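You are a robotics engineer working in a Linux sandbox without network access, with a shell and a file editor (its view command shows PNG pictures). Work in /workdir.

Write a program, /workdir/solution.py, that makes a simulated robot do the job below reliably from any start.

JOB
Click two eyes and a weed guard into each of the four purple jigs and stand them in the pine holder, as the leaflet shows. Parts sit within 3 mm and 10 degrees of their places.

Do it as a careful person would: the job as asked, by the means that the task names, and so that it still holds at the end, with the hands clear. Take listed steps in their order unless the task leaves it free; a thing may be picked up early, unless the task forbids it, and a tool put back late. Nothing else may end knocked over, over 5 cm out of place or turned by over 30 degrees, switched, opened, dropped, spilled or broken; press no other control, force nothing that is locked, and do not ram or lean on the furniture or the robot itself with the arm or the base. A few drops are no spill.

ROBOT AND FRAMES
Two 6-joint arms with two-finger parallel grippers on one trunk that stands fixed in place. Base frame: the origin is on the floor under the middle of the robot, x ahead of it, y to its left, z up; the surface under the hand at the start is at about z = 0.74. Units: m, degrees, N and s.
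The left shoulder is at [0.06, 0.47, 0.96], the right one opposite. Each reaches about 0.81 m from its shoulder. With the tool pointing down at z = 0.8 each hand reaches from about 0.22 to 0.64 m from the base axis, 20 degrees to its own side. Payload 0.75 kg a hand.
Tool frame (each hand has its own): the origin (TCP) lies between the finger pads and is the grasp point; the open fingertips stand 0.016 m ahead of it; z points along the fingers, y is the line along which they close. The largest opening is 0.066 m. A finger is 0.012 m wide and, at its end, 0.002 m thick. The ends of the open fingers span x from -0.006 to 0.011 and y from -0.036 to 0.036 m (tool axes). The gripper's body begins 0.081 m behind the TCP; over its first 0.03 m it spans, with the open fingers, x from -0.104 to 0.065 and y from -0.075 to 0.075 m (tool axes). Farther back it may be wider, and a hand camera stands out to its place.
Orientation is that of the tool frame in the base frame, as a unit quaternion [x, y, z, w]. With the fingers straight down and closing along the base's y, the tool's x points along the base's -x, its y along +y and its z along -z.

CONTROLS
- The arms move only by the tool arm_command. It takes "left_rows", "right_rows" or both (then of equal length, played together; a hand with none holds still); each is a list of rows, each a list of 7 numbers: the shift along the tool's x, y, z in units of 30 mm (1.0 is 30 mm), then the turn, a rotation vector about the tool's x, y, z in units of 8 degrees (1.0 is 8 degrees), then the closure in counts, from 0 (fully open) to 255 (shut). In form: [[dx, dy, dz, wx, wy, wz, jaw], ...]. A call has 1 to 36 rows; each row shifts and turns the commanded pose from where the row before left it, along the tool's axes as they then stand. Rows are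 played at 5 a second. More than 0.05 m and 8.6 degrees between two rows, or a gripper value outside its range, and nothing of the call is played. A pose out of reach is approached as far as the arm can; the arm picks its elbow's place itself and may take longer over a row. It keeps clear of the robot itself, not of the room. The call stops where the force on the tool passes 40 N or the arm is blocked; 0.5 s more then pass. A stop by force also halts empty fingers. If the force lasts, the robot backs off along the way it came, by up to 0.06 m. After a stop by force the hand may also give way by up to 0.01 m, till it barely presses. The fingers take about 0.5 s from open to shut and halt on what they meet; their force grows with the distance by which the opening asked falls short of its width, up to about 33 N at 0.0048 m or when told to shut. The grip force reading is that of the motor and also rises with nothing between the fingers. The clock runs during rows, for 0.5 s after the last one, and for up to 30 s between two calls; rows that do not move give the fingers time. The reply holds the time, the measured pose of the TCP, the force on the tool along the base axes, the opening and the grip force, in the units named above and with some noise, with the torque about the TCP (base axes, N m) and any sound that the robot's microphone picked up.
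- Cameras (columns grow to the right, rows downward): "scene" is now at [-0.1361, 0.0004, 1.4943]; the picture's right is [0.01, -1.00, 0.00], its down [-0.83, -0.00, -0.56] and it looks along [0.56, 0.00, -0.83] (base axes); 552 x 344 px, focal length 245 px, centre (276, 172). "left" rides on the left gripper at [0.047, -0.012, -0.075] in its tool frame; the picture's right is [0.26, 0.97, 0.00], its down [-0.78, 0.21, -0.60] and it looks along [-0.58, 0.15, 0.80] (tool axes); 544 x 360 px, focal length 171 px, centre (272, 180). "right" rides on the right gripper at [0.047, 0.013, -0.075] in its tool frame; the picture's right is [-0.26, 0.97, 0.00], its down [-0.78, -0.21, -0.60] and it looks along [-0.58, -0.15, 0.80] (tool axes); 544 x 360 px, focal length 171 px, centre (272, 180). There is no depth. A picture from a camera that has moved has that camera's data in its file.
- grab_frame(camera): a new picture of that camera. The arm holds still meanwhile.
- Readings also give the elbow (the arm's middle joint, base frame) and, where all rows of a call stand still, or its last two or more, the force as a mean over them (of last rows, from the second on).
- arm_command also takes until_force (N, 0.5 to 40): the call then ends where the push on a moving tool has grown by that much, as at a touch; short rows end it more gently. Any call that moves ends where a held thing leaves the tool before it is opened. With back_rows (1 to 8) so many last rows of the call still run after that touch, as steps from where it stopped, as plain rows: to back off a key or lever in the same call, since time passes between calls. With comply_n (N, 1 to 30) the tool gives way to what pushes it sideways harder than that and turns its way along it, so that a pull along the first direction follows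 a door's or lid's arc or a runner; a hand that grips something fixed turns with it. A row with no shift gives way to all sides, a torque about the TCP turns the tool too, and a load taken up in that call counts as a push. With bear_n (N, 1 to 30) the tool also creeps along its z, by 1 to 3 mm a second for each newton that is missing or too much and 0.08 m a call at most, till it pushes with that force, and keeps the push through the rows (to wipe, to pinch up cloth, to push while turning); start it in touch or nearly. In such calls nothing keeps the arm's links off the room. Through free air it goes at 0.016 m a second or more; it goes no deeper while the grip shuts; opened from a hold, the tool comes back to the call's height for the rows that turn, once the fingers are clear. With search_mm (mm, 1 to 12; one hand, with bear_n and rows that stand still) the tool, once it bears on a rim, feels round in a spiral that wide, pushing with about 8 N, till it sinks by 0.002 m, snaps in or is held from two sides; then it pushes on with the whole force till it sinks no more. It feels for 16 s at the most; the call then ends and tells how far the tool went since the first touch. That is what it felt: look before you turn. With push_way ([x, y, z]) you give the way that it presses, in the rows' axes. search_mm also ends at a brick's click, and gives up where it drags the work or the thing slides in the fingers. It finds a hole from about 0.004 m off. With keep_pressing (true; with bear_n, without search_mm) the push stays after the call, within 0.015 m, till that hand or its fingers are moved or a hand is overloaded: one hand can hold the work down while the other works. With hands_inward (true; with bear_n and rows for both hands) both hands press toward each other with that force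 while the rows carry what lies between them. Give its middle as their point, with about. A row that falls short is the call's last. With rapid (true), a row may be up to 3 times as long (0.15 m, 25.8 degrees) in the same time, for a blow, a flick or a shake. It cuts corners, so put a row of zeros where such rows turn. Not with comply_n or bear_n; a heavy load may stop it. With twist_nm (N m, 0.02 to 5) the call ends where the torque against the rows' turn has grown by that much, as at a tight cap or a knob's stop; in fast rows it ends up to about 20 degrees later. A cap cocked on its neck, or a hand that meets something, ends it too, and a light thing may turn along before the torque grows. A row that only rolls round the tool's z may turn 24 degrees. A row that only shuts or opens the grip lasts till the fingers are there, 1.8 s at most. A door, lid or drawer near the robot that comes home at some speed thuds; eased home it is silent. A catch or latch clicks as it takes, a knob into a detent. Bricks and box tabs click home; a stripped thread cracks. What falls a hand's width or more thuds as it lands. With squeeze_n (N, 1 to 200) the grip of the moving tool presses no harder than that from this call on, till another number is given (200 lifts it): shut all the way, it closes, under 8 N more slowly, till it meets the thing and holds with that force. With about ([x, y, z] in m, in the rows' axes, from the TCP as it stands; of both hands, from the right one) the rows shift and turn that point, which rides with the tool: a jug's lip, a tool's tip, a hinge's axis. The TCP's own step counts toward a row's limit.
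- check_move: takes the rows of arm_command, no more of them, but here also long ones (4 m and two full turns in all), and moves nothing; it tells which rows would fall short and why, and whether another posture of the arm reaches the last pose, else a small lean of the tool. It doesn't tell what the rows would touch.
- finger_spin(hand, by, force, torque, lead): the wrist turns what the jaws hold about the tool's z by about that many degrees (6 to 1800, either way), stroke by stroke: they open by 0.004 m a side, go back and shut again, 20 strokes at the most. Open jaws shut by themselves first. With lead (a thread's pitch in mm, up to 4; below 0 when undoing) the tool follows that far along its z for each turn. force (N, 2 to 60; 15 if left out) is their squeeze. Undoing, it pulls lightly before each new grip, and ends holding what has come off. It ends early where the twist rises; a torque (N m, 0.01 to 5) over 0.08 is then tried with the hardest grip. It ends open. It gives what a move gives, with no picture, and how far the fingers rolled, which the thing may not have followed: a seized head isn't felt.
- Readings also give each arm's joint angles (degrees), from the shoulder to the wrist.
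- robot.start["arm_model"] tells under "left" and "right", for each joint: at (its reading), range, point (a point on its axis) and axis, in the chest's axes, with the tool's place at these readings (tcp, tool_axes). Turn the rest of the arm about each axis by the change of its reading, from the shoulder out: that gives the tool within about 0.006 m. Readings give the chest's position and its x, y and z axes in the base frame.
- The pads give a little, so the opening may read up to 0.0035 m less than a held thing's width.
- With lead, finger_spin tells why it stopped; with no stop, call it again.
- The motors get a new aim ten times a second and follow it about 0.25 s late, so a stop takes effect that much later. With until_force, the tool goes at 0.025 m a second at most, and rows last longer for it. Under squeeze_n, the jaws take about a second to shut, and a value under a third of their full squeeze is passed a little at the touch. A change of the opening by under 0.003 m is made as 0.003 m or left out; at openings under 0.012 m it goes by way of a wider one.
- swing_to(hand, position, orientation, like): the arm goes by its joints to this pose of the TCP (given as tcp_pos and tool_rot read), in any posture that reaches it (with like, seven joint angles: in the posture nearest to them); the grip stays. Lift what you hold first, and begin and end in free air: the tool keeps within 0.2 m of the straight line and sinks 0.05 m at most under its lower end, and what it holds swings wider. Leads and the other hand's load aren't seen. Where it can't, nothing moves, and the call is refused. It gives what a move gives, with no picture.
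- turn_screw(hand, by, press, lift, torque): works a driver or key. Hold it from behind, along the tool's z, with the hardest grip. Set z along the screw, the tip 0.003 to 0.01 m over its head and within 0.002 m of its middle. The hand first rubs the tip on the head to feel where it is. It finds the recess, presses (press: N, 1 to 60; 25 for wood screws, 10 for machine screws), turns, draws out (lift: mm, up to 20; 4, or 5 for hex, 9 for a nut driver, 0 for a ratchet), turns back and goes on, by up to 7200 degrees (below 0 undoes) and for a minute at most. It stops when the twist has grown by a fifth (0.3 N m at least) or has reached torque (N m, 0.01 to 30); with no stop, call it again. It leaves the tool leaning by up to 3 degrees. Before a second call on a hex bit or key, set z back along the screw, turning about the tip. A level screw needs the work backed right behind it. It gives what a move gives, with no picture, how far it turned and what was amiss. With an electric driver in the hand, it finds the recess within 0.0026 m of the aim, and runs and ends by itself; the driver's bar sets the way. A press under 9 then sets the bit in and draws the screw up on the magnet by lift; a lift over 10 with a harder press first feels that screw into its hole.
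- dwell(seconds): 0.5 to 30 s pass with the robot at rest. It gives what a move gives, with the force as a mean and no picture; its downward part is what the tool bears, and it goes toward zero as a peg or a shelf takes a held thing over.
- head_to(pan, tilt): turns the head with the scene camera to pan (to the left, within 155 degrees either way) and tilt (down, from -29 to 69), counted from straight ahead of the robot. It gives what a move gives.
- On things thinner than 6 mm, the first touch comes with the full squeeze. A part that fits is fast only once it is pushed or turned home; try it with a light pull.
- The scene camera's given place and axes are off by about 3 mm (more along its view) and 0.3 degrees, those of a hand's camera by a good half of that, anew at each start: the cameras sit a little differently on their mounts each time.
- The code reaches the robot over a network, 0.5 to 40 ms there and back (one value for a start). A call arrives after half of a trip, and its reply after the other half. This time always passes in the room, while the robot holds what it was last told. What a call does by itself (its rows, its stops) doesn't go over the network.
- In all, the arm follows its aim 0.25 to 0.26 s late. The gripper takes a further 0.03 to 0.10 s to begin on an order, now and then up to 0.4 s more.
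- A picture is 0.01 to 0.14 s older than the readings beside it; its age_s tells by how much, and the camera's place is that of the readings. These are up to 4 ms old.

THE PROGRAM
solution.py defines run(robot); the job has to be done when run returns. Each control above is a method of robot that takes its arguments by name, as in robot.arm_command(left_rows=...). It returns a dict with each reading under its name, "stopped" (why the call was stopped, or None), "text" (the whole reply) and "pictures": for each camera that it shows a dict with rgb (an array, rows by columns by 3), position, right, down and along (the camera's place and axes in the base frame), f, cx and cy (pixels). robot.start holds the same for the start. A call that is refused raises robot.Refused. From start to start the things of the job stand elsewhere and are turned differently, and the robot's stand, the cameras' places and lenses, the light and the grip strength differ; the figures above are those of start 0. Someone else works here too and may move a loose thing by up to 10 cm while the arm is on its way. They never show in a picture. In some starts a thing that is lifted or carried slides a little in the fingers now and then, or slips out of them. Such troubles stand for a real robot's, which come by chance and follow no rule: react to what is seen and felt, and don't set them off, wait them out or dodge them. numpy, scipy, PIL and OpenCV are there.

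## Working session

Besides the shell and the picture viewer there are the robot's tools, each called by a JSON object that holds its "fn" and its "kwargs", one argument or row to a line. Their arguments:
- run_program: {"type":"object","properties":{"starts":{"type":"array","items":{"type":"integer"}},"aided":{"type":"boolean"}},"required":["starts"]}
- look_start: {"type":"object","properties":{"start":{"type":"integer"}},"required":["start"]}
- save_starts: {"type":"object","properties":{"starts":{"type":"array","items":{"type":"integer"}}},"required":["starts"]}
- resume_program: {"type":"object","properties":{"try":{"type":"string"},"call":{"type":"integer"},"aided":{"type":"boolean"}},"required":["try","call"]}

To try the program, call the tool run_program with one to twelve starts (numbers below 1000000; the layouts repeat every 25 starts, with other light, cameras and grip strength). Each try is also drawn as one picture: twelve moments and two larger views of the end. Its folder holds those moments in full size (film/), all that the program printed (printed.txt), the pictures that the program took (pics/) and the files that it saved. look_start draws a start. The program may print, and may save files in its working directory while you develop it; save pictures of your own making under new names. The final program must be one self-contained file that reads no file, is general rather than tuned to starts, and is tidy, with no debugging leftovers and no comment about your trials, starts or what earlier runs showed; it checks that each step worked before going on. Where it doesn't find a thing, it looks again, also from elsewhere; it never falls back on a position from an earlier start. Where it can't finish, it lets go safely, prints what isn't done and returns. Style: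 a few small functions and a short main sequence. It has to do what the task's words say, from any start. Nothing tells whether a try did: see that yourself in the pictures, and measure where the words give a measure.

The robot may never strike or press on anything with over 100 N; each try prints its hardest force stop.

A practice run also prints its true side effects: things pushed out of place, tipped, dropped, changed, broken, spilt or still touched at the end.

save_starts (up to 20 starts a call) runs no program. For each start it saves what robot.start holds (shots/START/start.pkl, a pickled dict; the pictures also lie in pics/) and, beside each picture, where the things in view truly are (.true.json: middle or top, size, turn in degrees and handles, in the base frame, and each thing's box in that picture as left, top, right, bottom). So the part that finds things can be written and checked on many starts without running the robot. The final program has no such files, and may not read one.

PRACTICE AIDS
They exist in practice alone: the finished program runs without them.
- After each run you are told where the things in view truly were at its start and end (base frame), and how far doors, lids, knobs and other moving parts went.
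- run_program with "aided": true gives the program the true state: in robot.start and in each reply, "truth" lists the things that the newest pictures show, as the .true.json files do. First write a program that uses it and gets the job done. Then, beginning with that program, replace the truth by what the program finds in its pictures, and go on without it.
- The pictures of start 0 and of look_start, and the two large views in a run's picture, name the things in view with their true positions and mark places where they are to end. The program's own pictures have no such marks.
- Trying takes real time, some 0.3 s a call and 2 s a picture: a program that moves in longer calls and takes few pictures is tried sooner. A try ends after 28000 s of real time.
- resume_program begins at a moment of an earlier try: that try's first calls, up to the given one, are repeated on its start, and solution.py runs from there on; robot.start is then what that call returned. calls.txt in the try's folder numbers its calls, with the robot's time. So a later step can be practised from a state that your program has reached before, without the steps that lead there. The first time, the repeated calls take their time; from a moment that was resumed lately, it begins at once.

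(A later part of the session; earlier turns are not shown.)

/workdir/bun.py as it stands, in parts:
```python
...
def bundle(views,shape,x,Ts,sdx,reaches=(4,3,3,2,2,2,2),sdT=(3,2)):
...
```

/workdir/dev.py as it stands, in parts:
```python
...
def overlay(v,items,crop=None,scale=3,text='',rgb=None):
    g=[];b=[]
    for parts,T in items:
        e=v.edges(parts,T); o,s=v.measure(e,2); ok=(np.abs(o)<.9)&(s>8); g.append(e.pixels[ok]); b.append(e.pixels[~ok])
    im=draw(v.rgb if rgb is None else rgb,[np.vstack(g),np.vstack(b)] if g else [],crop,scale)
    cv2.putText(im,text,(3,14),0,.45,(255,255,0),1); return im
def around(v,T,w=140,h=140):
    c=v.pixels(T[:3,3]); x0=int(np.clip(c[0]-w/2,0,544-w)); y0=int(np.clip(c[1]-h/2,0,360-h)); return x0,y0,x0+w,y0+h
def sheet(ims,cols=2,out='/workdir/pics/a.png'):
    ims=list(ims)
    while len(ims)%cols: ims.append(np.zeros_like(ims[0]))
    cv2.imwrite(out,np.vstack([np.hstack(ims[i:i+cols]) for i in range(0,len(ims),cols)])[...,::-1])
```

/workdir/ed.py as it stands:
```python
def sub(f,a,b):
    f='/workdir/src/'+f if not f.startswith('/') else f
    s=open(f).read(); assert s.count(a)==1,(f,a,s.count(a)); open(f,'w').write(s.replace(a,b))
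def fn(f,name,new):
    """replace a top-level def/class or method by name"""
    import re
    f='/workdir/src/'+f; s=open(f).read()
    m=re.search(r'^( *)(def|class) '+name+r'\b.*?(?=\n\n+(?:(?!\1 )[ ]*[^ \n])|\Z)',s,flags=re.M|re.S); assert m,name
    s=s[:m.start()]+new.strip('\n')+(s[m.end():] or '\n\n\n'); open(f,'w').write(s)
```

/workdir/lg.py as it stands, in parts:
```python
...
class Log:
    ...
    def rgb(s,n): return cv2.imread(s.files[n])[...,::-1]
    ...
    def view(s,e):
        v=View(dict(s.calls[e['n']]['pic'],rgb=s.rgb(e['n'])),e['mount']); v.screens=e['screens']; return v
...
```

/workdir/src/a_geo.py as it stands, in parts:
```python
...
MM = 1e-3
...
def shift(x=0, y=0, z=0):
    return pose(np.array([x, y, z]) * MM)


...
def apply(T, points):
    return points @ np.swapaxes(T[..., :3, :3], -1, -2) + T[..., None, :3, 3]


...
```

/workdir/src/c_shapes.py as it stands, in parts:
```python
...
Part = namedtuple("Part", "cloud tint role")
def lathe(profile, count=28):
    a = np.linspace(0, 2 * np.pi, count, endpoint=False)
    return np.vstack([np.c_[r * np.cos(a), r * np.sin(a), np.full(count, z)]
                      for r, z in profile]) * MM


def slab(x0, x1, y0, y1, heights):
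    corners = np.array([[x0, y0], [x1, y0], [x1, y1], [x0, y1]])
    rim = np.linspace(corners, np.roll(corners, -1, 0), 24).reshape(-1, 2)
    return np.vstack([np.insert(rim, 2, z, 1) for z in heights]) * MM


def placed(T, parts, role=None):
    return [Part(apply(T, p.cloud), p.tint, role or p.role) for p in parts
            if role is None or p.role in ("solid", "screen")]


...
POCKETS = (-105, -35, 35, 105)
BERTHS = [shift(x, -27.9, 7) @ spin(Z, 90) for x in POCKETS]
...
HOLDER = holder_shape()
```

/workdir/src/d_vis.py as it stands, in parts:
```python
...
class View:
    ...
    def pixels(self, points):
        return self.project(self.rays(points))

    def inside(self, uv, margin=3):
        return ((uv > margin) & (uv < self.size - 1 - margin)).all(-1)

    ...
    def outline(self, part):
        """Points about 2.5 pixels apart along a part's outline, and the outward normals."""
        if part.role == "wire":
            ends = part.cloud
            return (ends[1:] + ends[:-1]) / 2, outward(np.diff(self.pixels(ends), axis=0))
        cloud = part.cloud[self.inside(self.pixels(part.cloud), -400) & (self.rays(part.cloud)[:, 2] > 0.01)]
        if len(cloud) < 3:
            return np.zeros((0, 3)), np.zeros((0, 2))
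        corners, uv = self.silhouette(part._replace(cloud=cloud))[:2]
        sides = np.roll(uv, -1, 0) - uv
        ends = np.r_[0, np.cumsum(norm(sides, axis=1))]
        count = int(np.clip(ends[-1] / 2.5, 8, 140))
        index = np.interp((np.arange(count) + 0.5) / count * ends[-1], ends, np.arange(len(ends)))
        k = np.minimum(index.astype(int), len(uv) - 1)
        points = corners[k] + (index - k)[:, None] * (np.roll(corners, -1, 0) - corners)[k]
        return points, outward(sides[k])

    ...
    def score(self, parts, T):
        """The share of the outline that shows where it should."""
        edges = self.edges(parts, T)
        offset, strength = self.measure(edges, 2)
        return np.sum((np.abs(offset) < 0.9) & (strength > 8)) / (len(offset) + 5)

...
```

View /workdir/pics/a.png

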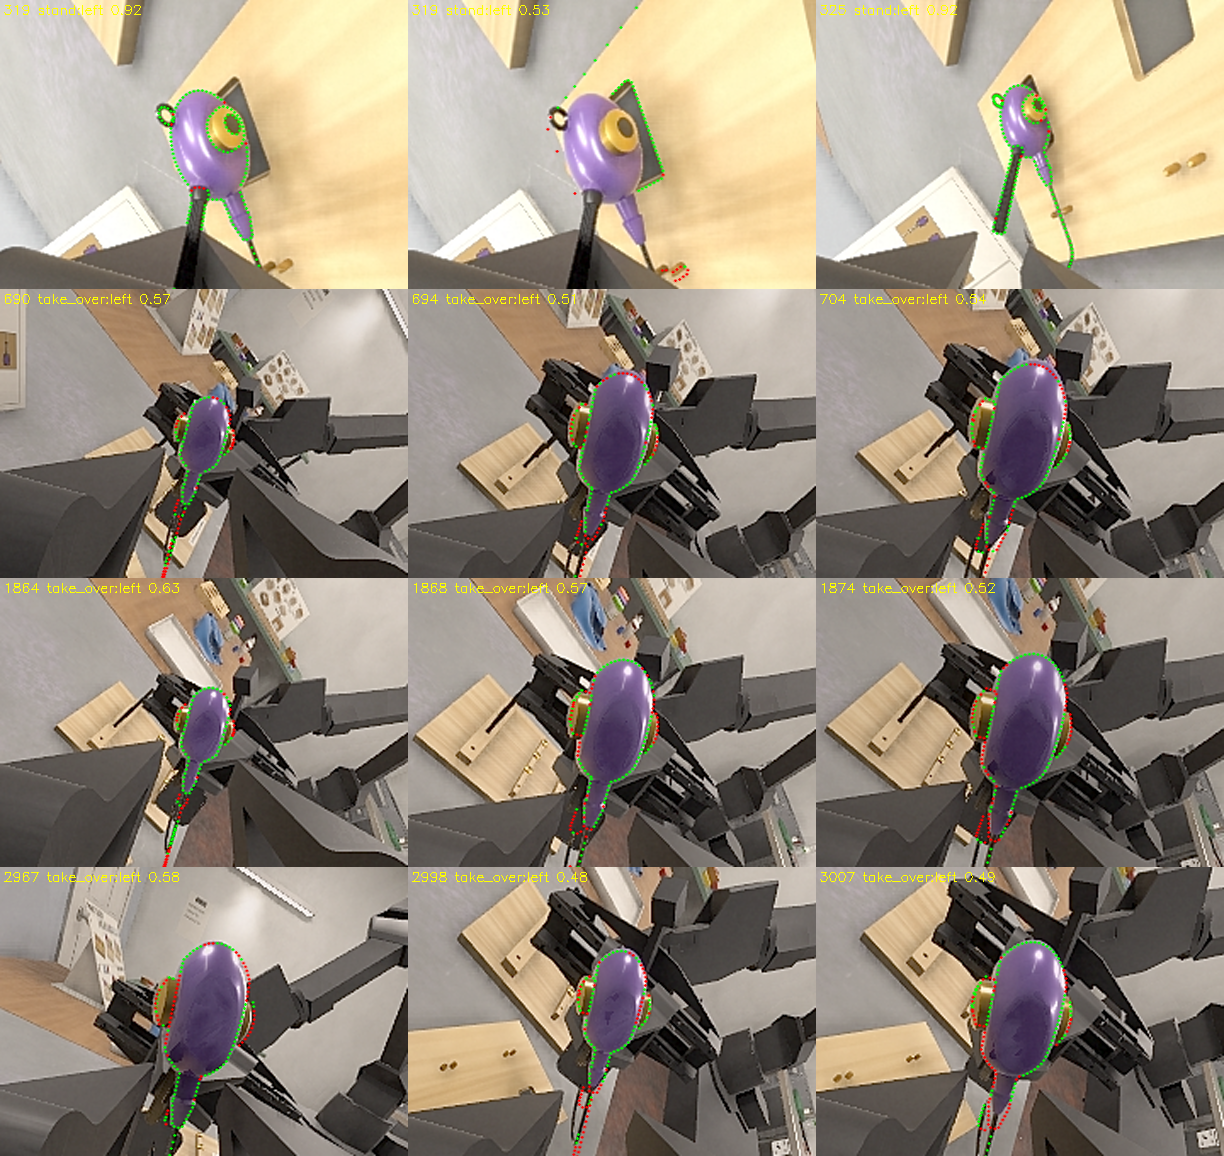

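```bash
cd /workdir; grep -h "fit:.*|.*|" /tmp/s[0-9]*.txt | cut -c1-200; grep -h "guard.*|" /tmp/s[0-9]*.txt | grep -v "|.*|" | awk '{print $7}' | tr '\n' ' '; python - <<'E'
from ed import *
sub('d_vis.py','''        cloud = part.cloud[self.inside(''','''        if part.role == "pit":
            rim, floor = np.split(part.cloud, 2)
            points, normals = self.outline(Part(rim, part.tint, "mark"))
            lower = points + floor[0] - rim[0]
            wall_shows = ((self.pixels(lower) - self.pixels(points)) * normals).sum(1) < 0
            return np.where(wall_shows[:, None], lower, points), normals
        cloud = part.cloud[self.inside(''')
E
cat > t3.py <<'E'
from bun import *
np.set_printoptions(precision=2)
E=[];V=[];RG=[];K=[]
for s in (25,28,29,35,38,46):
    l=Log('027_start%d'%s)
    for e in [e for e in l.looks if e['fn']=='find' and e['tag'].startswith('stand') and len(e['parts'])>12 and e['parts'][0][1]=='wood'][:4]:
        P=l.parts(e); B=[k for k in range(4) if norm(apply(inv(BERTHS[k]),HOLDER[0].cloud)[0]-P[0].cloud[0])<1e-3][0]
        E.append(e);V.append(l.view(e));RG.append(l.rgb(e['n']));K.append((B,[p for p in P if p.role=='screen']))
def shape(x,m):
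    L,W,hw,y0,y1,ch,dep,py,px,pr,ph=x
    parts=[Part(slab(-L,L,-W,W,(-24,0)),'wood','mark')]
    for c in POCKETS:
        rim=np.vstack([slab(c-hw,c+hw,y0+ch,y1-ch,[0]),slab(c-hw+ch,c+hw-ch,y0,y1,[0])])
        parts.append(Part(np.vstack([rim,rim-[0,0,dep*MM]]),'hole','pit'))
        pin=[Part(lathe([(pr,0),(pr,ph-2),(1,ph)],12),'hole','solid')]
        parts+=placed(shift(c-px,py),pin)+placed(shift(c+px,py),pin)
    return placed(inv(BERTHS[K[m][0]]),parts)+K[m][1]
x0=[145,57.5,10.9,-44.5,-9.9,1,4,25.9,4.6,1.93,7.7]
x,sd,Ts=bundle(V,shape,x0,[e['T'] for e in E],[.3,.3,1,1,1,1,1,1,1,.5,1],(3,3,2,2,2,2),(3,2))
print(len(E),x,sd); print(np.array([[e['score'],v.score(shape(x,m),T)] for m,(e,v,T) in enumerate(zip(E,V,Ts))]).T)
sheet([overlay(v,[(shape(x,m),T)],around(v,T@shift(10,0,0),200,150),1.6,'',r) for m,(v,T,r) in list(enumerate(zip(V,Ts,RG)))[::3]],4)
E
python t3.py
```

```text
528 fit:right,right eye al21 sc0.82 in0.72 d12 l2.1 f13|d12 l3.0 f13|d12 l3.0 f14|d33 l-3.0 f21* probe 0.86 [3.  2.8 1.7] probe 0.89 [ 0.9  0.2 -0.8]
849 fit:right,left eye al11 sc0.84 in0.72 d12 l4.9 f16|d12 l4.2 f16|d28 l-1.1 f23* probe 0.90 [ 0.4 -0.2  0.5]
225 fit:right,guard al24 sc0.65 in0.53 d12 l3.8 f9|d12 l4.0 f9|d12 l4.9 f9|d12 l4.1 f8|d24 l-1.5 f10* probe 0.68 [-0.7  0.5 -0.1]
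194 fit:right,guard al20 sc0.63 in0.55 d12 l6.1 f7|d12 l5.8 f9|d11 l5.5 f9|d11 l6.2 f10|d13 l6.0 f9|d12 l5.2 f8|d12 l5.8 f8|d34 l-0.6 f14* probe 0.66 [0.5 0.5 0.7]
508 fit:right,guard al18 sc0.69 in0.59 d12 l3.4 f10|d13 l3.9 f10|d33 l-0.5 f15* probe 0.69 [ 1.5 -0.1 -0.5]
696 fit:right,left eye al18 sc0.56 in0.65 d13 l4.5 f20|d12 l1.6 f18|d29 l-0.3 f24* probe 0.82 [-0.2  0.1  1.9] probe 0.85 [ 0.2 -0.1  0.7]
854 fit:right,right eye al26 sc0.69 in0.68 d60 l-3.5 f35|d13 l3.1 f17|d61 l-3.3 f34|d66 l-4.7 f35|d12 l1.7 f16|d13 l2.2 f16|d12 l1.8 f15|d45 l-4.2 f28* probe 0.90 [0.6 0.4 0.6] probe 0.89 [0.6 0.5 0.6
1301 fit:right,right eye al12 sc0.69 in0.67 d12 l1.5 f14|d12 l5.7 f17|d11 l5.8 f17|d12 l4.8 f18|d49 l-2.2 f31* probe 0.84 [0.1 0.7 2. ] probe 0.84 [0.4 0.9 0.6]
452 fit:right,guard al16 sc0.68 in0.54 d12 l5.5 f8|d11 l5.1 f9|d12 l5.7 f9|d20 l-0.1 f12* probe 0.72 [0.8 0.3 0.1]
l5.8 l5.7 l5.5 l5.2 l5.2 l6.2 l4.6 l5.7 l6.2 24 [145.06  57.6   11.08 -44.78  -9.7    2.     0.38  26.     4.58   1.92   7.6 ] [0.04 0.03 0.01 0.03 0.03 0.04 0.05 0.03 0.01 0.01 0.06]
[[0.96 0.92 0.93 0.93 0.93 0.91 0.94 0.88 0.96 0.94 0.87 0.88 0.88 0.75 0.9  0.91 0.89 0.62 0.65 0.62 0.81 0.85 0.82 0.84]
 [0.96 0.94 0.93 0.96 0.92 0.91 0.93 0.87 0.96 0.94 0.88 0.86 0.87 0.76 0.9  0.91 0.91 0.62 0.6  0.61 0.79 0.81 0.81 0.87]]
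```

View /workdir/pics/a.png

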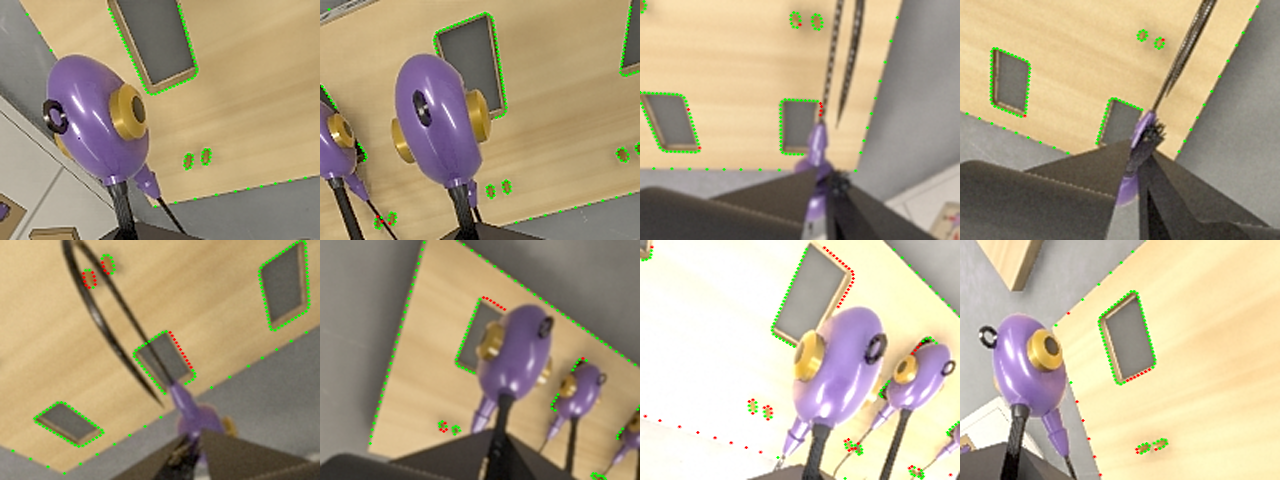

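```bash
cd /workdir && ls && wc -l src/*.py && cat src/a_geo.py src/b_arm.py
```

```text
arm.py
build.py
bun.py
dev.py
e1.py
ed.py
ex.py
fake.py
jm.py
lay2.py
lg.py
mk.py
mont.py
old
pics
plt.py
pp.py
runs
sh.py
shots
sm.py
solution.py
src
start0
t1.py
t2.py
t3.py
t4.py
t5.py
tail.py
trk.py
vis.py
  100 src/a_geo.py
  179 src/b_arm.py
  115 src/c_shapes.py
  183 src/d_vis.py
   44 src/e_survey.py
   86 src/f_rig.py
  363 src/g_skills.py
   69 src/z_main.py
 1139 total
"""Clicks two eyes and a weed guard into each of four jigs and stands them in the holder.

The left hand holds a jig in the air while the right hand presses the parts in. The arms are
soft and read their pose only roughly, so every approach is steered by the hand's own camera.
Poses are 4x4 matrices in metres; shapes and grips are written in millimetres.
"""
from collections import namedtuple
from contextlib import suppress
from functools import cache
from itertools import permutations

import cv2
import numpy as np
from numpy.linalg import inv, norm, solve
from scipy.spatial.distance import cdist
from scipy.spatial.transform import Rotation

MM = 1e-3
X, Y, Z = np.eye(3)
rad = np.radians


class Trouble(Exception):
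    """A step did not work."""


# ---------------------------------------------------------------- geometry

def unit(v):
    return v / (norm(v, axis=-1, keepdims=True) + 1e-12)


def turn(axis, angle):
    """Rotation matrices about an axis, for one angle or an array of them."""
    K, angle = np.cross(np.eye(3), axis), np.asarray(angle)[..., None, None]
    return np.eye(3) + np.sin(angle) * K + (1 - np.cos(angle)) * K @ K


def pose(place=(0, 0, 0), axes=np.eye(3)):
    place = np.asarray(place, float)
    T = np.zeros(np.broadcast_shapes(place.shape[:-1], axes.shape[:-2]) + (4, 4))
    T[..., :3, :3], T[..., :3, 3], T[..., 3, 3] = axes, place, 1
    return T


def shift(x=0, y=0, z=0):
    return pose(np.array([x, y, z]) * MM)


def spin(axis, degrees):
    return pose(axes=turn(axis, rad(degrees)))


def facing(z, x):
    """The orientation with this z axis whose x axis is as near as possible to x."""
    z = unit(z)
    y = unit(np.cross(z, x))
    return pose(axes=np.stack([np.cross(y, z), y, z], -1))


def apply(T, points):
    return points @ np.swapaxes(T[..., :3, :3], -1, -2) + T[..., None, :3, 3]


def gap(A, B):
    """Shift and rotation vector that lead from pose A to pose B."""
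    twist = Rotation.from_matrix(B[..., :3, :3] @ A[:3, :3].T).as_rotvec()
    return np.concatenate([B[..., :3, 3] - A[:3, 3], twist], -1)


def step(A, d):
    return pose(A[:3, 3] + d[..., :3], Rotation.from_rotvec(d[..., 3:]).as_matrix() @ A[:3, :3])


def line(A, B, metres, degrees):
    """Evenly spaced poses from A (left out) to B, no farther apart than given."""
    d = gap(A, B)
    count = int(max(norm(d[:3]) / metres, norm(d[3:]) / rad(degrees))) + 1
    return step(A, np.outer(np.arange(1, count + 1) / count, d))


def off(A, B):
    """How far two poses are apart, in millimetres and degrees."""
    d = gap(A, B)
    return norm(d[:3]) / MM, np.degrees(norm(d[3:]))


def balls(T, table):
    """Rows of x, y, z and radius in millimetres, placed at T, in metres."""
    centres = apply(T, table[:, :3] * MM)
    radii = np.broadcast_to(table[:, 3:] * MM, centres.shape[:-1] + (1,))
    return np.concatenate([centres, radii], -1)


def distance(a, b):
    """The least gap between two sets of balls."""
    a, b = a.reshape(-1, 4), b.reshape(-1, 4)
    return (cdist(a[:, :3], b[:, :3]) - a[:, 3:] - b[:, 3]).min(initial=1.0)


# ---------------------------------------------------------------- arms

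UPPER_ARM, FOREARM, HAND = np.array([0.05955, 0, 0.3]), 0.3, 0.1997
FLANGE = np.array([[0, 0, 1], [0, 1, 0], [-1, 0, 0]])
HARD_LIMITS = rad([[-120, -100, 12, -174, 5, -174], [120, 69, 175, 174, 120, 174]])
EASY_LIMITS = rad([[-100, -60, 24, -162, 14, -162], [100, 67.5, 145, 162, 104, 162]])
REST = rad([0, -5, 100, 0, 75, 0])
GRIPPER = np.array([[x, y, -99, 19] for x in (-12, 10) for y in (-60, -30, 0, 30, 60)]
                   + [[-82, 0, -105, 31], [-48, 0, -115, 25], [50, 0, -90, 21],
                      [0, 0, -135, 38], [0, 0, -170, 33], [0, 0, -205, 40]])
FINGER_BALLS = np.array([[3, 2, 9, 6], [2, 6, -8, 12], [0, 14, -30, 19], [0, 18, -60, 24]])
READING_NOISE = np.diag(np.repeat([2e-4, rad(0.2)], 3) ** 2)
FRICTION_NOISE = np.diag(np.tile(rad([0.03, 0.2, 0.1, 0.05, 0.05, 0.05]), 2) ** 2)
STOP_NOISE = np.diag(rad([0.08, 0.1, 0.1, 0.15, 0.15, 0.15]) ** 2)


def hand_balls(opening):
    finger = FINGER_BALLS + [0, opening / 2, 0, 0]
    return np.vstack([GRIPPER, finger, finger * [1, -1, 1, 1]])


def strain(q):
    """A cost that grows toward the joints' limits and is infinite beyond them."""
    room = np.minimum(q - EASY_LIMITS[0], EASY_LIMITS[1] - q)
    return np.where((room > 0).all(-1), np.exp(-np.abs(room) / rad(18)).sum(-1), np.inf)


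class Arm:
    """One arm: its kinematics, and moves that make up for sag and joint friction.

    A Kalman filter follows the joints and, for each joint and direction, the further lead
    that the command needs over them.
    """

    def __init__(self, rig, name):
        self.rig, self.name = rig, name
        self.shoulder = np.array([0.06, 0.47 if name == "left" else -0.47, 0.96])
        self.jaw, self.load, self.engaged = 0.0, None, False
        self.mount = calibrate(rig.robot.start["pictures"][name], self.measured, self.opening)
        self.take_hold()

    def take_hold(self):
        """Command the present pose outright, so that later rows start from a known aim."""
        q = self.joints(self.measured)
        self.aim = q + self.sag(q)[0]
        T = self.links(self.aim)[2]
        self.rig.call("swing_to", hand=self.name, position=T[:3, 3].tolist(),
                      orientation=Rotation.from_matrix(T[:3, :3]).as_quat().tolist(),
                      like=self.rig.readings[self.name + "_joint angles"])
        self.q, self.lead = self.joints(self.measured), np.zeros((2, 6))
        self.spread = np.eye(18) * 1e-3 ** 2
        self.spread[6:, 6:] = FRICTION_NOISE

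    @property
    def measured(self):
        read = self.rig.readings
        return pose(read[self.name + "_tcp_pos"],
                    Rotation.from_quat(read[self.name + "_tool_rot"]).as_matrix())

    @property
    def opening(self):
        return self.rig.readings[self.name + "_width"] / MM

    @property
    def has_lost_load(self):
        return self.load is not None and self.opening < self.load.grip.width / 2

    @property
    def tool(self):
        return self.links(self.q)[2]

    def links(self, q):
        """Elbow, wrist and tool pose at joint angles q."""
        q = np.moveaxis(q, -1, 0)
        elbow = self.shoulder + turn(Z, q[0]) @ turn(Y, q[1]) @ UPPER_ARM
        forearm = turn(Z, q[0]) @ turn(Y, q[1] + q[2] - np.pi / 2)
        wrist = elbow + FOREARM * forearm[..., 0]
        axes = forearm @ turn(X, q[3]) @ turn(Y, q[4]) @ turn(X, q[5]) @ FLANGE
        return elbow, wrist, pose(wrist + HAND * axes[..., 2], axes)

    def joints(self, T):
        """Joint angles for tool poses; the elbow comes out straight where they are too far."""
        w = T[..., :3, 3] - HAND * T[..., :3, 2] - self.shoulder
        upper, bend = norm(UPPER_ARM), np.arctan2(UPPER_ARM[0], UPPER_ARM[2])
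        span = np.clip(norm(w, axis=-1), 0.05, upper + FOREARM - 1e-9)
        rise = np.arccos((upper ** 2 + span ** 2 - FOREARM ** 2) / (2 * upper * span))
        fold = np.arccos((span ** 2 - upper ** 2 - FOREARM ** 2) / (2 * upper * FOREARM))
        yaw = np.arctan2(w[..., 1], w[..., 0])
        lean = np.arctan2(norm(w[..., :2], axis=-1), w[..., 2]) - rise
        M = turn(Y, np.pi / 2 - lean - fold) @ turn(Z, -yaw) @ T[..., :3, :3] @ FLANGE.T
        return np.stack([yaw, lean - bend, fold + bend, np.arctan2(M[..., 1, 0], -M[..., 2, 0]),
                         np.arccos(np.clip(M[..., 0, 0], -1, 1)),
                         np.arctan2(M[..., 0, 1], M[..., 0, 2])], -1)

    def jacobian(self, q):
        return gap(self.links(q)[2], self.links(q + 1e-6 * np.eye(6))[2]).T / 1e-6

    def body(self, q, load):
        """Balls that enclose the arm, and what it carries, at joint angles q."""
        elbow, wrist, tool = self.links(q)
        forearm = np.linspace(elbow, wrist, 7, axis=-2)
        pieces = [np.insert(forearm, 3, 0.035, -1), balls(tool, hand_balls(self.opening))]
        return np.concatenate(pieces + ([balls(tool @ load.pose, load.balls)] if load else []), -2)

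    def sag(self, q):
        """How far the command must lie above the joints, and how far ahead to move them."""
        axes, J = self.links(q)[2][:3, :3], self.jacobian(q)
        at_wrist = J[2] - HAND * np.cross(J[3:].T, axes[:, 2])[:, 2]
        sag = (J[2] * [0, 0.65, 0.75, 2.14, 1, 0] + at_wrist * [0, 2, 0.31, 0, 0, 0]
               - np.cross(J[3:].T, axes[:, 0])[:, 2] * [0, 0, 0, 0.06, 0.16, 0.09])
        sag[1] -= 0.27 * np.sin(q[1] + 0.19)
        return rad(sag), rad([0.16, 0.45 + 1.5 * abs(at_wrist[1]), 0.39, 0.13, 0.23, 0.14])

    def observe(self, looseness=0.0):
        self.spread[:6, :6] += looseness ** 2 * np.eye(6)
        H = np.hstack([self.jacobian(self.q), np.zeros((6, 12))])
        gain = self.spread @ H.T @ inv(H @ self.spread @ H.T + READING_NOISE)
        change = gain @ gap(self.tool, self.measured)
        self.q, self.lead = self.q + change[:6], self.lead + change[6:].reshape(2, 6)
        self.spread -= gain @ H @ self.spread

    def play(self, aims):
        rows, last = [], self.links(self.aim)[2]
        for aim in self.links(np.array(aims))[2]:
            for T in line(last, aim, 0.045, 8):
                d = gap(pose(), inv(last) @ T)
                rows.append([*(d[:3] / 0.03).tolist(), *(d[3:] / rad(8)).tolist(), self.jaw])
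                last = T
        for first in range(0, len(rows), 36):
            reply = self.rig.call("arm_command", **{self.name + "_rows": rows[first:first + 36]})
            if reply["stopped"]:
                for arm in self.rig.arms:
                    arm.take_hold()
                raise Trouble(f"the {self.name} arm was stopped: {reply['stopped']}")
        self.aim = aims[-1]
        if any(arm.has_lost_load for arm in self.rig.arms):
            raise Trouble("a thing has slipped out of the fingers")

    def follow(self, path, pressing=False):
        """Go through joint angles. While pressing, q stays the intended posture."""
        aims, way = [], np.zeros(6)
        for before, q in zip([self.q, *path], path):
            way = np.where(np.abs(q - before) > rad(0.015), np.sign(q - before), way)
            sag, friction = self.sag(q)
            slack = q + sag + self.lead.mean(0)
            aims.append(slack + way * (friction + (self.lead[0] - self.lead[1]) / 2))
        self.play(aims + [aims[-1]] * 2 + ([] if pressing else [slack]))
        self.spread[6:, 6:] += FRICTION_NOISE * min(1, 0.02 + np.abs(q - self.q).max())
        self.q, F = q, np.eye(18)
        for j in np.flatnonzero(way):
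            F[j, j], F[j, j + (6 if way[j] > 0 else 12)] = 0, -1
        self.spread = F @ self.spread @ F.T
        self.spread[:6, :6] += STOP_NOISE
        if not pressing:
            self.observe()

    def move(self, T, pace=20, pressing=False):
        """Go straight to a tool pose, at pace millimetres a row."""
        path = self.joints(line(self.tool, T, pace * MM, 6))
        jumps = np.abs(np.diff(np.vstack([self.q, path]), axis=0)).max() > 1
        if jumps or (path < HARD_LIMITS[0]).any() or (path > HARD_LIMITS[1]).any():
            raise Trouble(f"the {self.name} arm cannot reach that far")
        self.follow(path, pressing)

    def settle(self, T, within, tries=3):
        for _ in range(tries):
            self.move(T)
            if off(self.tool, T)[0] < within:
                break

    def grip(self, opening):
        self.jaw = float(np.clip(255 * (1 - opening / 66), 0, 255))
        self.play([self.aim] * 4)

    def look(self):
        picture = self.rig.call("grab_frame", camera=self.name)["pictures"][self.name]
        return View(picture, self.mount, fingers(self.opening))
```

```bash
cd /workdir && cat src/c_shapes.py src/d_vis.py
```

```text
# ---------------------------------------------------------------- shapes

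# A part is the convex hull of a cloud. Its role: a "solid" is followed by its outline and hides
# what lies behind it, a "mark" is only followed, a "screen" only hides, a "wire" is a thin line.
Part = namedtuple("Part", "cloud tint role")


def lathe(profile, count=28):
    a = np.linspace(0, 2 * np.pi, count, endpoint=False)
    return np.vstack([np.c_[r * np.cos(a), r * np.sin(a), np.full(count, z)]
                      for r, z in profile]) * MM


def slab(x0, x1, y0, y1, heights):
    corners = np.array([[x0, y0], [x1, y0], [x1, y1], [x0, y1]])
    rim = np.linspace(corners, np.roll(corners, -1, 0), 24).reshape(-1, 2)
    return np.vstack([np.insert(rim, 2, z, 1) for z in heights]) * MM


def placed(T, parts, role=None):
    return [Part(apply(T, p.cloud), p.tint, role or p.role) for p in parts
            if role is None or p.role in ("solid", "screen")]


FINGER = np.array([[13.7, 12.8, -10], [8.7, 0.3, 16.2], [-1.3, -0.1, 15.3], [-10.3, 2.4, -10]])
PAD_X, FINGERTIP = 3.7, 15.8


def fingers(opening):
    near, tip_near, tip_far, far = FINGER
    heel = tip_far + 2.6 * (far - tip_far)
    blade = [tip_near, tip_far, tip_near + 2.6 * (near - tip_near), heel, heel + [0, 50, 0]]
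    root = [[17, 6, -30], [17, 40, -30], [20, 40, -60], [-15, 40, -90], [-20, 4, -90], heel]
    return [Part((np.array(cloud) + [0, opening / 2, 0]) * [1, side, 1] * MM, "dark", "screen")
            for cloud in (blade, root) for side in (-1, 1)]


# Eyes and guards have their origin at the root of the stem, which points down their z axis.
STEM = 6
EYE = [Part(lathe([(6.25, 0), (6.4, 3.1), (3.03, 4.86)]), "gold", "solid"),
       Part(lathe([(3.03, 4.86), (1.8, 5.3)]), "hole", "mark")]
GUARD = [Part(lathe([(3.04, 0), (3.04, 2.2)], 16), "dark", "solid"),
         Part(lathe([(2.35, 2.2), (3.15, 48)], 12), "dark", "solid")]
GUARD_STEM = [Part(lathe([(1.85, 0), (1.85, 1 - STEM), (1.15, -STEM)], 12), "dark", "solid")]

# A jig has its origin between the eyes, x toward the hook and z up when it stands.
SEATS = {"left eye": shift(y=9.4) @ facing(Y, -X),
         "right eye": shift(y=-9.4) @ facing(-Y, -X),
         "guard": shift(13.6, 0, 10.1) @ spin(Y, 50)}
JIG_BALLS = np.array([[-6, 0, 0, 15], [8, 0, 0, 15], [28, 0, -3, 6], [42, 0, -3, 4],
                      [56, 0, -3, 4], [70, 0, -3, 4], [81, 0, 2, 4], [86, 0, 11, 4],
                      [81, 0, 20, 4], [70, 0, 25, 4], [59, 0, 25, 4]])
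GUARD_BALLS = np.array([[0, 0, z, 5] for z in (8, 20, 32, 44)])
DONE_BALLS = np.vstack([JIG_BALLS, balls(SEATS["guard"], GUARD_BALLS) / MM])


def bare_jig():
    t = np.linspace(0, 2 * np.pi, 48, endpoint=False)[:, None]
    y = np.linspace(-9.4, 9.4, 11) + 0 * t
    c, s = np.sqrt(1 - (y / 12.71) ** 2) * [np.cos(t), np.sin(t)]
    head = np.stack([0.69 + 18.07 * c, y, np.maximum(12.28 * s * (1 + 0.09 * c) - 0.84, -10.98)], -1)
    axis = shift(z=-2.91) @ spin(Y, 90)
    bend = np.linspace(0, np.pi, 20)
    hook = np.c_[np.r_[np.linspace(38, 69, 13), 71.9 + 13.95 * np.sin(bend), 69, 66.5, 64],
                 np.zeros(36),
                 np.r_[np.full(13, -2.91), 11.04 - 13.95 * np.cos(bend), 25, 25, 25]]
    return [Part(head.reshape(-1, 3) * MM, "purple", "solid"),
            Part(apply(axis, lathe([(3.32, 14), (3.32, 27.45)], 16)), "purple", "solid"),
            Part(apply(axis, lathe([(3.59, 27.45), (1.73, 35.71)], 16)), "purple", "solid"),
            Part(hook * MM, "dark", "wire"),
            Part(apply(shift(-12.39, 0, 10.97) @ spin(X, 90), lathe([(2.82, 0)], 14)), "dark", "wire")]


def jig_shape(fitted):
    parts = bare_jig()
    for name, seat in SEATS.items():
        socket = [Part(lathe([(2.5, -1.3) if name == "guard" else (2.07, 0)], 20), "hole", "mark")]
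        parts += placed(seat, socket if name not in fitted else GUARD if name == "guard" else EYE)
    return parts


# The parts board has its origin amid the eyes, at the height of the rails' tops.
BOARD_HEIGHT = 0.764
EYE_SPOTS = [shift(x, y) for y in (60, 20, -20, -60) for x in (-27.5, 27.5)]
GUARD_SPOTS = [shift(97.5, y) for y in (66, 22, -22, -66)]


def board_shape(eyes, guards):
    parts = [Part(slab(-72.5, 147.5, -99.7, 99.7, (-24, -12.4)), "wood", "mark")]
    for spots, shape in ((eyes, EYE), (guards, GUARD)):
        for spot in spots:
            parts += placed(spot, shape)
    return parts


# The holder has its origin in the middle of its top. BERTHS are the poses of jigs standing in it.
HOLDER_HEIGHT = 0.764
POCKETS = (-105, -35, 35, 105)
BERTHS = [shift(x, -27.9, 7) @ spin(Z, 90) for x in POCKETS]


def holder_shape():
    parts = [Part(slab(-145, 145, -57.5, 57.5, (-24, 0)), "wood", "mark")]
    for x in POCKETS:
        rim = np.vstack([slab(x - 10.9, x + 10.9, -43, -11.4, [0]),
                         slab(x - 9.4, x + 9.4, -44.5, -9.9, [0])])
        parts.append(Part(rim, "hole", "mark"))
        pin = [Part(lathe([(1.93, 0), (1.93, 5.7), (1, 7.7)], 12), "hole", "solid")]
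        parts += placed(shift(x - 4.6, 25.9), pin) + placed(shift(x + 4.6, 25.9), pin)
    return parts


HOLDER = holder_shape()


# ---------------------------------------------------------------- vision

Edges = namedtuple("Edges", "points pixels normals tints")
Sighting = namedtuple("Sighting", "pose score")


def sample(image, uv):
    uv = np.asarray(uv, np.float32)
    return cv2.remap(image, uv[..., 0], uv[..., 1], cv2.INTER_CUBIC, borderMode=cv2.BORDER_REPLICATE)


def camera_pose(picture):
    return pose(picture["position"]) @ facing(np.array(picture["along"]), np.array(picture["right"]))


def outward(sides):
    return unit(sides[:, ::-1] * [1, -1])


class View:
    """A picture, with the camera's pose in the frame in which things are to be found."""

    def __init__(self, picture, mount, screens=()):
        self.mount, self.focal = mount, picture["f"]
        self.centre = np.array([picture["cx"], picture["cy"]]) - 0.5
        self.rgb = cv2.GaussianBlur(picture["rgb"].astype(np.float32), (0, 0), 0.6)
        self.size = np.array(self.rgb.shape[1::-1])
        r, g, b = np.moveaxis(self.rgb, 2, 0)
        self.tints = {"dark": -(r + g + b) / 3, "hole": -r, "gold": g - 1.5 * b,
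                      "purple": b + 0.3 * r - 1.4 * g, "wood": r - 1.1 * b}
        self.screens = [self.silhouette(part) for part in screens]

    def rays(self, points):
        return (points - self.mount[:3, 3]) @ self.mount[:3, :3]

    def project(self, rays):
        return rays[..., :2] / np.maximum(rays[..., 2:], 0.004) * self.focal + self.centre

    def pixels(self, points):
        return self.project(self.rays(points))

    def inside(self, uv, margin=3):
        return ((uv > margin) & (uv < self.size - 1 - margin)).all(-1)

    def silhouette(self, part):
        """A part's outline as corners and their pixels, a plane through it, and its tint."""
        rays = self.rays(part.cloud)
        uv = self.project(rays)
        order = cv2.convexHull(uv.astype(np.float32), returnPoints=False)[:, 0]
        nearness = 1 / np.maximum(rays[:, 2], 0.004)
        plane = np.linalg.lstsq(np.insert(uv, 2, 1, 1), nearness, rcond=None)[0]
        return part.cloud[order], uv[order], plane, part.tint

    def outline(self, part):
        """Points about 2.5 pixels apart along a part's outline, and the outward normals."""
        if part.role == "wire":
            ends = part.cloud
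            return (ends[1:] + ends[:-1]) / 2, outward(np.diff(self.pixels(ends), axis=0))
        if part.role == "pit":
            rim, floor = np.split(part.cloud, 2)
            points, normals = self.outline(Part(rim, part.tint, "mark"))
            lower = points + floor[0] - rim[0]
            wall_shows = ((self.pixels(lower) - self.pixels(points)) * normals).sum(1) < 0
            return np.where(wall_shows[:, None], lower, points), normals
        cloud = part.cloud[self.inside(self.pixels(part.cloud), -400) & (self.rays(part.cloud)[:, 2] > 0.01)]
        if len(cloud) < 3:
            return np.zeros((0, 3)), np.zeros((0, 2))
        corners, uv = self.silhouette(part._replace(cloud=cloud))[:2]
        sides = np.roll(uv, -1, 0) - uv
        ends = np.r_[0, np.cumsum(norm(sides, axis=1))]
        count = int(np.clip(ends[-1] / 2.5, 8, 140))
        index = np.interp((np.arange(count) + 0.5) / count * ends[-1], ends, np.arange(len(ends)))
        k = np.minimum(index.astype(int), len(uv) - 1)
        points = corners[k] + (index - k)[:, None] * (np.roll(corners, -1, 0) - corners)[k]
        return points, outward(sides[k])

    def edges(self, parts, T, hiding=True):
        """The points of the parts' outlines that this view should show with the thing at T."""
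        parts = placed(T, parts)
        found = [(k, *self.outline(part)) for k, part in enumerate(parts) if part.role != "screen"]
        owner = np.concatenate([np.full(len(points), k) for k, points, _ in found])
        points, normals = (np.vstack([f[i] for f in found]) for i in (1, 2))
        tints = np.array([part.tint for part in parts])[owner]
        uv, nearness = self.pixels(points), 1 / np.maximum(self.rays(points)[:, 2], 0.004)
        shown = self.inside(uv)
        screens = [(k, self.silhouette(part)) for k, part in enumerate(parts)
                   if part.role in ("solid", "screen")]
        for k, (_, polygon, plane, tint) in screens + [(-1, s) for s in self.screens if hiding]:
            out = outward(np.roll(polygon, -1, 0) - polygon)
            beside = (np.array([uv, uv + 2 * normals]) @ out.T - (polygon * out).sum(1)).max(-1)
            behind = (beside[0] < 2.2) & (nearness < uv @ plane[:2] + plane[2])
            shown &= (owner == k) | ~np.where(tints == tint, beside.min(0) < 0.3, behind)
        wires = np.array([part.role == "wire" for part in parts])[owner]
        return Edges(points[shown], uv[shown], normals[shown], np.where(wires, "wire", tints)[shown])

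    def measure(self, edges, reach):
        """How far along its normal each edge shows in the picture, and how strongly."""
        t = np.arange(-reach - 2, reach + 2.01, 0.25)
        response = np.zeros((len(edges.points), len(t) - 16))
        for tint in set(edges.tints):
            mine = edges.tints == tint
            across = edges.pixels[mine, None] + edges.normals[mine, None] * t[:, None]
            p = sample(self.tints["dark" if tint == "wire" else tint], across)
            response[mine] = (p[:, 8:-8] - np.maximum(p[:, :-16], p[:, 16:]) if tint == "wire"
                              else p[:, 4:-12] - p[:, 12:-4])
        peak = response.argmax(1)
        k = np.clip(peak, 1, response.shape[1] - 2)
        a, b, c = (response[np.arange(len(k)), k + i] for i in (-1, 0, 1))
        return t[k + 8] + 0.25 * np.clip((a - c) / (2 * (a - 2 * b + c) - 1e-9), -1, 1), b * (k == peak)

    def slopes(self, edges):
        """How far each edge moves along its normal when its point moves along x, y and z."""
        moved = self.pixels(edges.points + 1e-5 * np.eye(3)[:, None]) - edges.pixels
        return (moved * edges.normals).sum(-1).T / 1e-5

    def score(self, parts, T):
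        """The share of the outline that shows where it should."""
        edges = self.edges(parts, T)
        offset, strength = self.measure(edges, 2)
        return np.sum((np.abs(offset) < 0.9) & (strength > 8)) / (len(offset) + 5)

    def track(self, parts, T, mm, degrees, reaches=(5, 4, 3, 2, 2), prior=None):
        """Fit a pose to the edges near T; it is known beforehand to about mm and degrees."""
        prior = T if prior is None else prior
        trust = np.diag(np.r_[np.ones(3) * mm * MM, np.ones(3) * rad(degrees)] ** -2.0)
        for reach in reaches:
            edges = self.edges(parts, T)
            offset, strength = self.measure(edges, reach)
            G = self.slopes(edges)
            J, d = np.hstack([G, np.cross(edges.points - T[:3, 3], G)]), np.zeros(6)
            for width in np.array([0.75, 0.5, 0.25]) * reach:
                w = 6 * np.clip(strength / 6 - 1, 0, 1) / (1 + ((offset - J @ d) / width) ** 2) ** 2
                d = solve(J.T @ (J * w[:, None]) + trust, J.T @ (w * offset) + trust @ gap(T, prior))
            T = step(T, d)
        return Sighting(T, self.score(parts, T))

    def search(self, parts, guesses, degrees=14):
        """Find a thing from guesses that may be off by so many degrees as the camera sees it."""
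        grid = rad(np.arange(-degrees, degrees + 0.1, 0.7))
        tilts = Rotation.from_rotvec([[a, b, 0] for a in grid for b in grid]).as_matrix()
        free = np.ones(self.rgb.shape[:2], np.float32)
        for screen in self.screens:
            cv2.fillConvexPoly(free, screen[1].astype(np.int32), 0)
        free = cv2.erode(np.pad(free[1:-1, 1:-1], 1), np.ones((7, 7)))
        falls = {name: -np.stack(np.gradient(cv2.GaussianBlur(image, (0, 0), 1.6))[::-1], -1)
                 * free[..., None] for name, image in self.tints.items()}
        found = []
        for guess in guesses:
            edges, votes = self.edges(parts, guess, hiding=False), np.zeros(len(tilts))
            for tint in set(edges.tints) - {"wire"}:
                mine = edges.tints == tint
                uv = self.project(self.rays(edges.points[mine]) @ tilts.transpose(0, 2, 1))
                fall = (sample(falls[tint], uv) * edges.normals[mine]).sum(-1)
                votes += np.clip(fall / 12, 0, 1).sum(1)
            best = votes.argmax()
            T = self.mount @ pose(axes=tilts[best]) @ inv(self.mount) @ guess
            found.append((votes[best] / (len(edges.points) + 5), T, guess))
        found.sort(key=lambda f: -f[0])
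        return max((self.track(parts, T, 20, 6, (8, 6, 5, 4, 3, 2, 2), guess)
                    for _, T, guess in found[:6]), key=lambda seen: seen.score)


def calibrate(picture, tool, opening):
    """The hand camera's pose on the tool, refined by where it sees the fingers' edges."""
    view = View(picture, inv(tool) @ camera_pose(picture))
    stretches = np.linspace(-0.1, 0.92, 14), np.linspace(0.25, 0.75, 5), np.linspace(0.1, 1.6, 14)
    points, ways = [], []
    for side in (-1, 1):
        corners = (FINGER + [0, opening / 2, 0]) * [1, side, 1] * MM
        for a, b, t in zip(corners, corners[1:], stretches):
            points += list(a + t[:, None] * (b - a))
            ways += [side * 1e-4 * unit(a - b)] * len(t)
    points = np.array(points)
    for reach in (9, 7, 5, 3, 2, 2):
        uv = view.pixels(points)
        edges = Edges(points, uv, outward(view.pixels(points + ways) - uv), np.full(len(uv), "dark"))
        offset, strength = view.measure(edges, reach)
        offset, J = offset + 0.2, -view.slopes(edges)
        w = 16 * (strength > 10) / (1 + (5 * offset / reach) ** 2)
        view.mount[:3, 3] += solve(J.T @ (J * w[:, None]) + np.eye(3) / 0.002 ** 2, J.T @ (w * offset))
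    return view.mount
```

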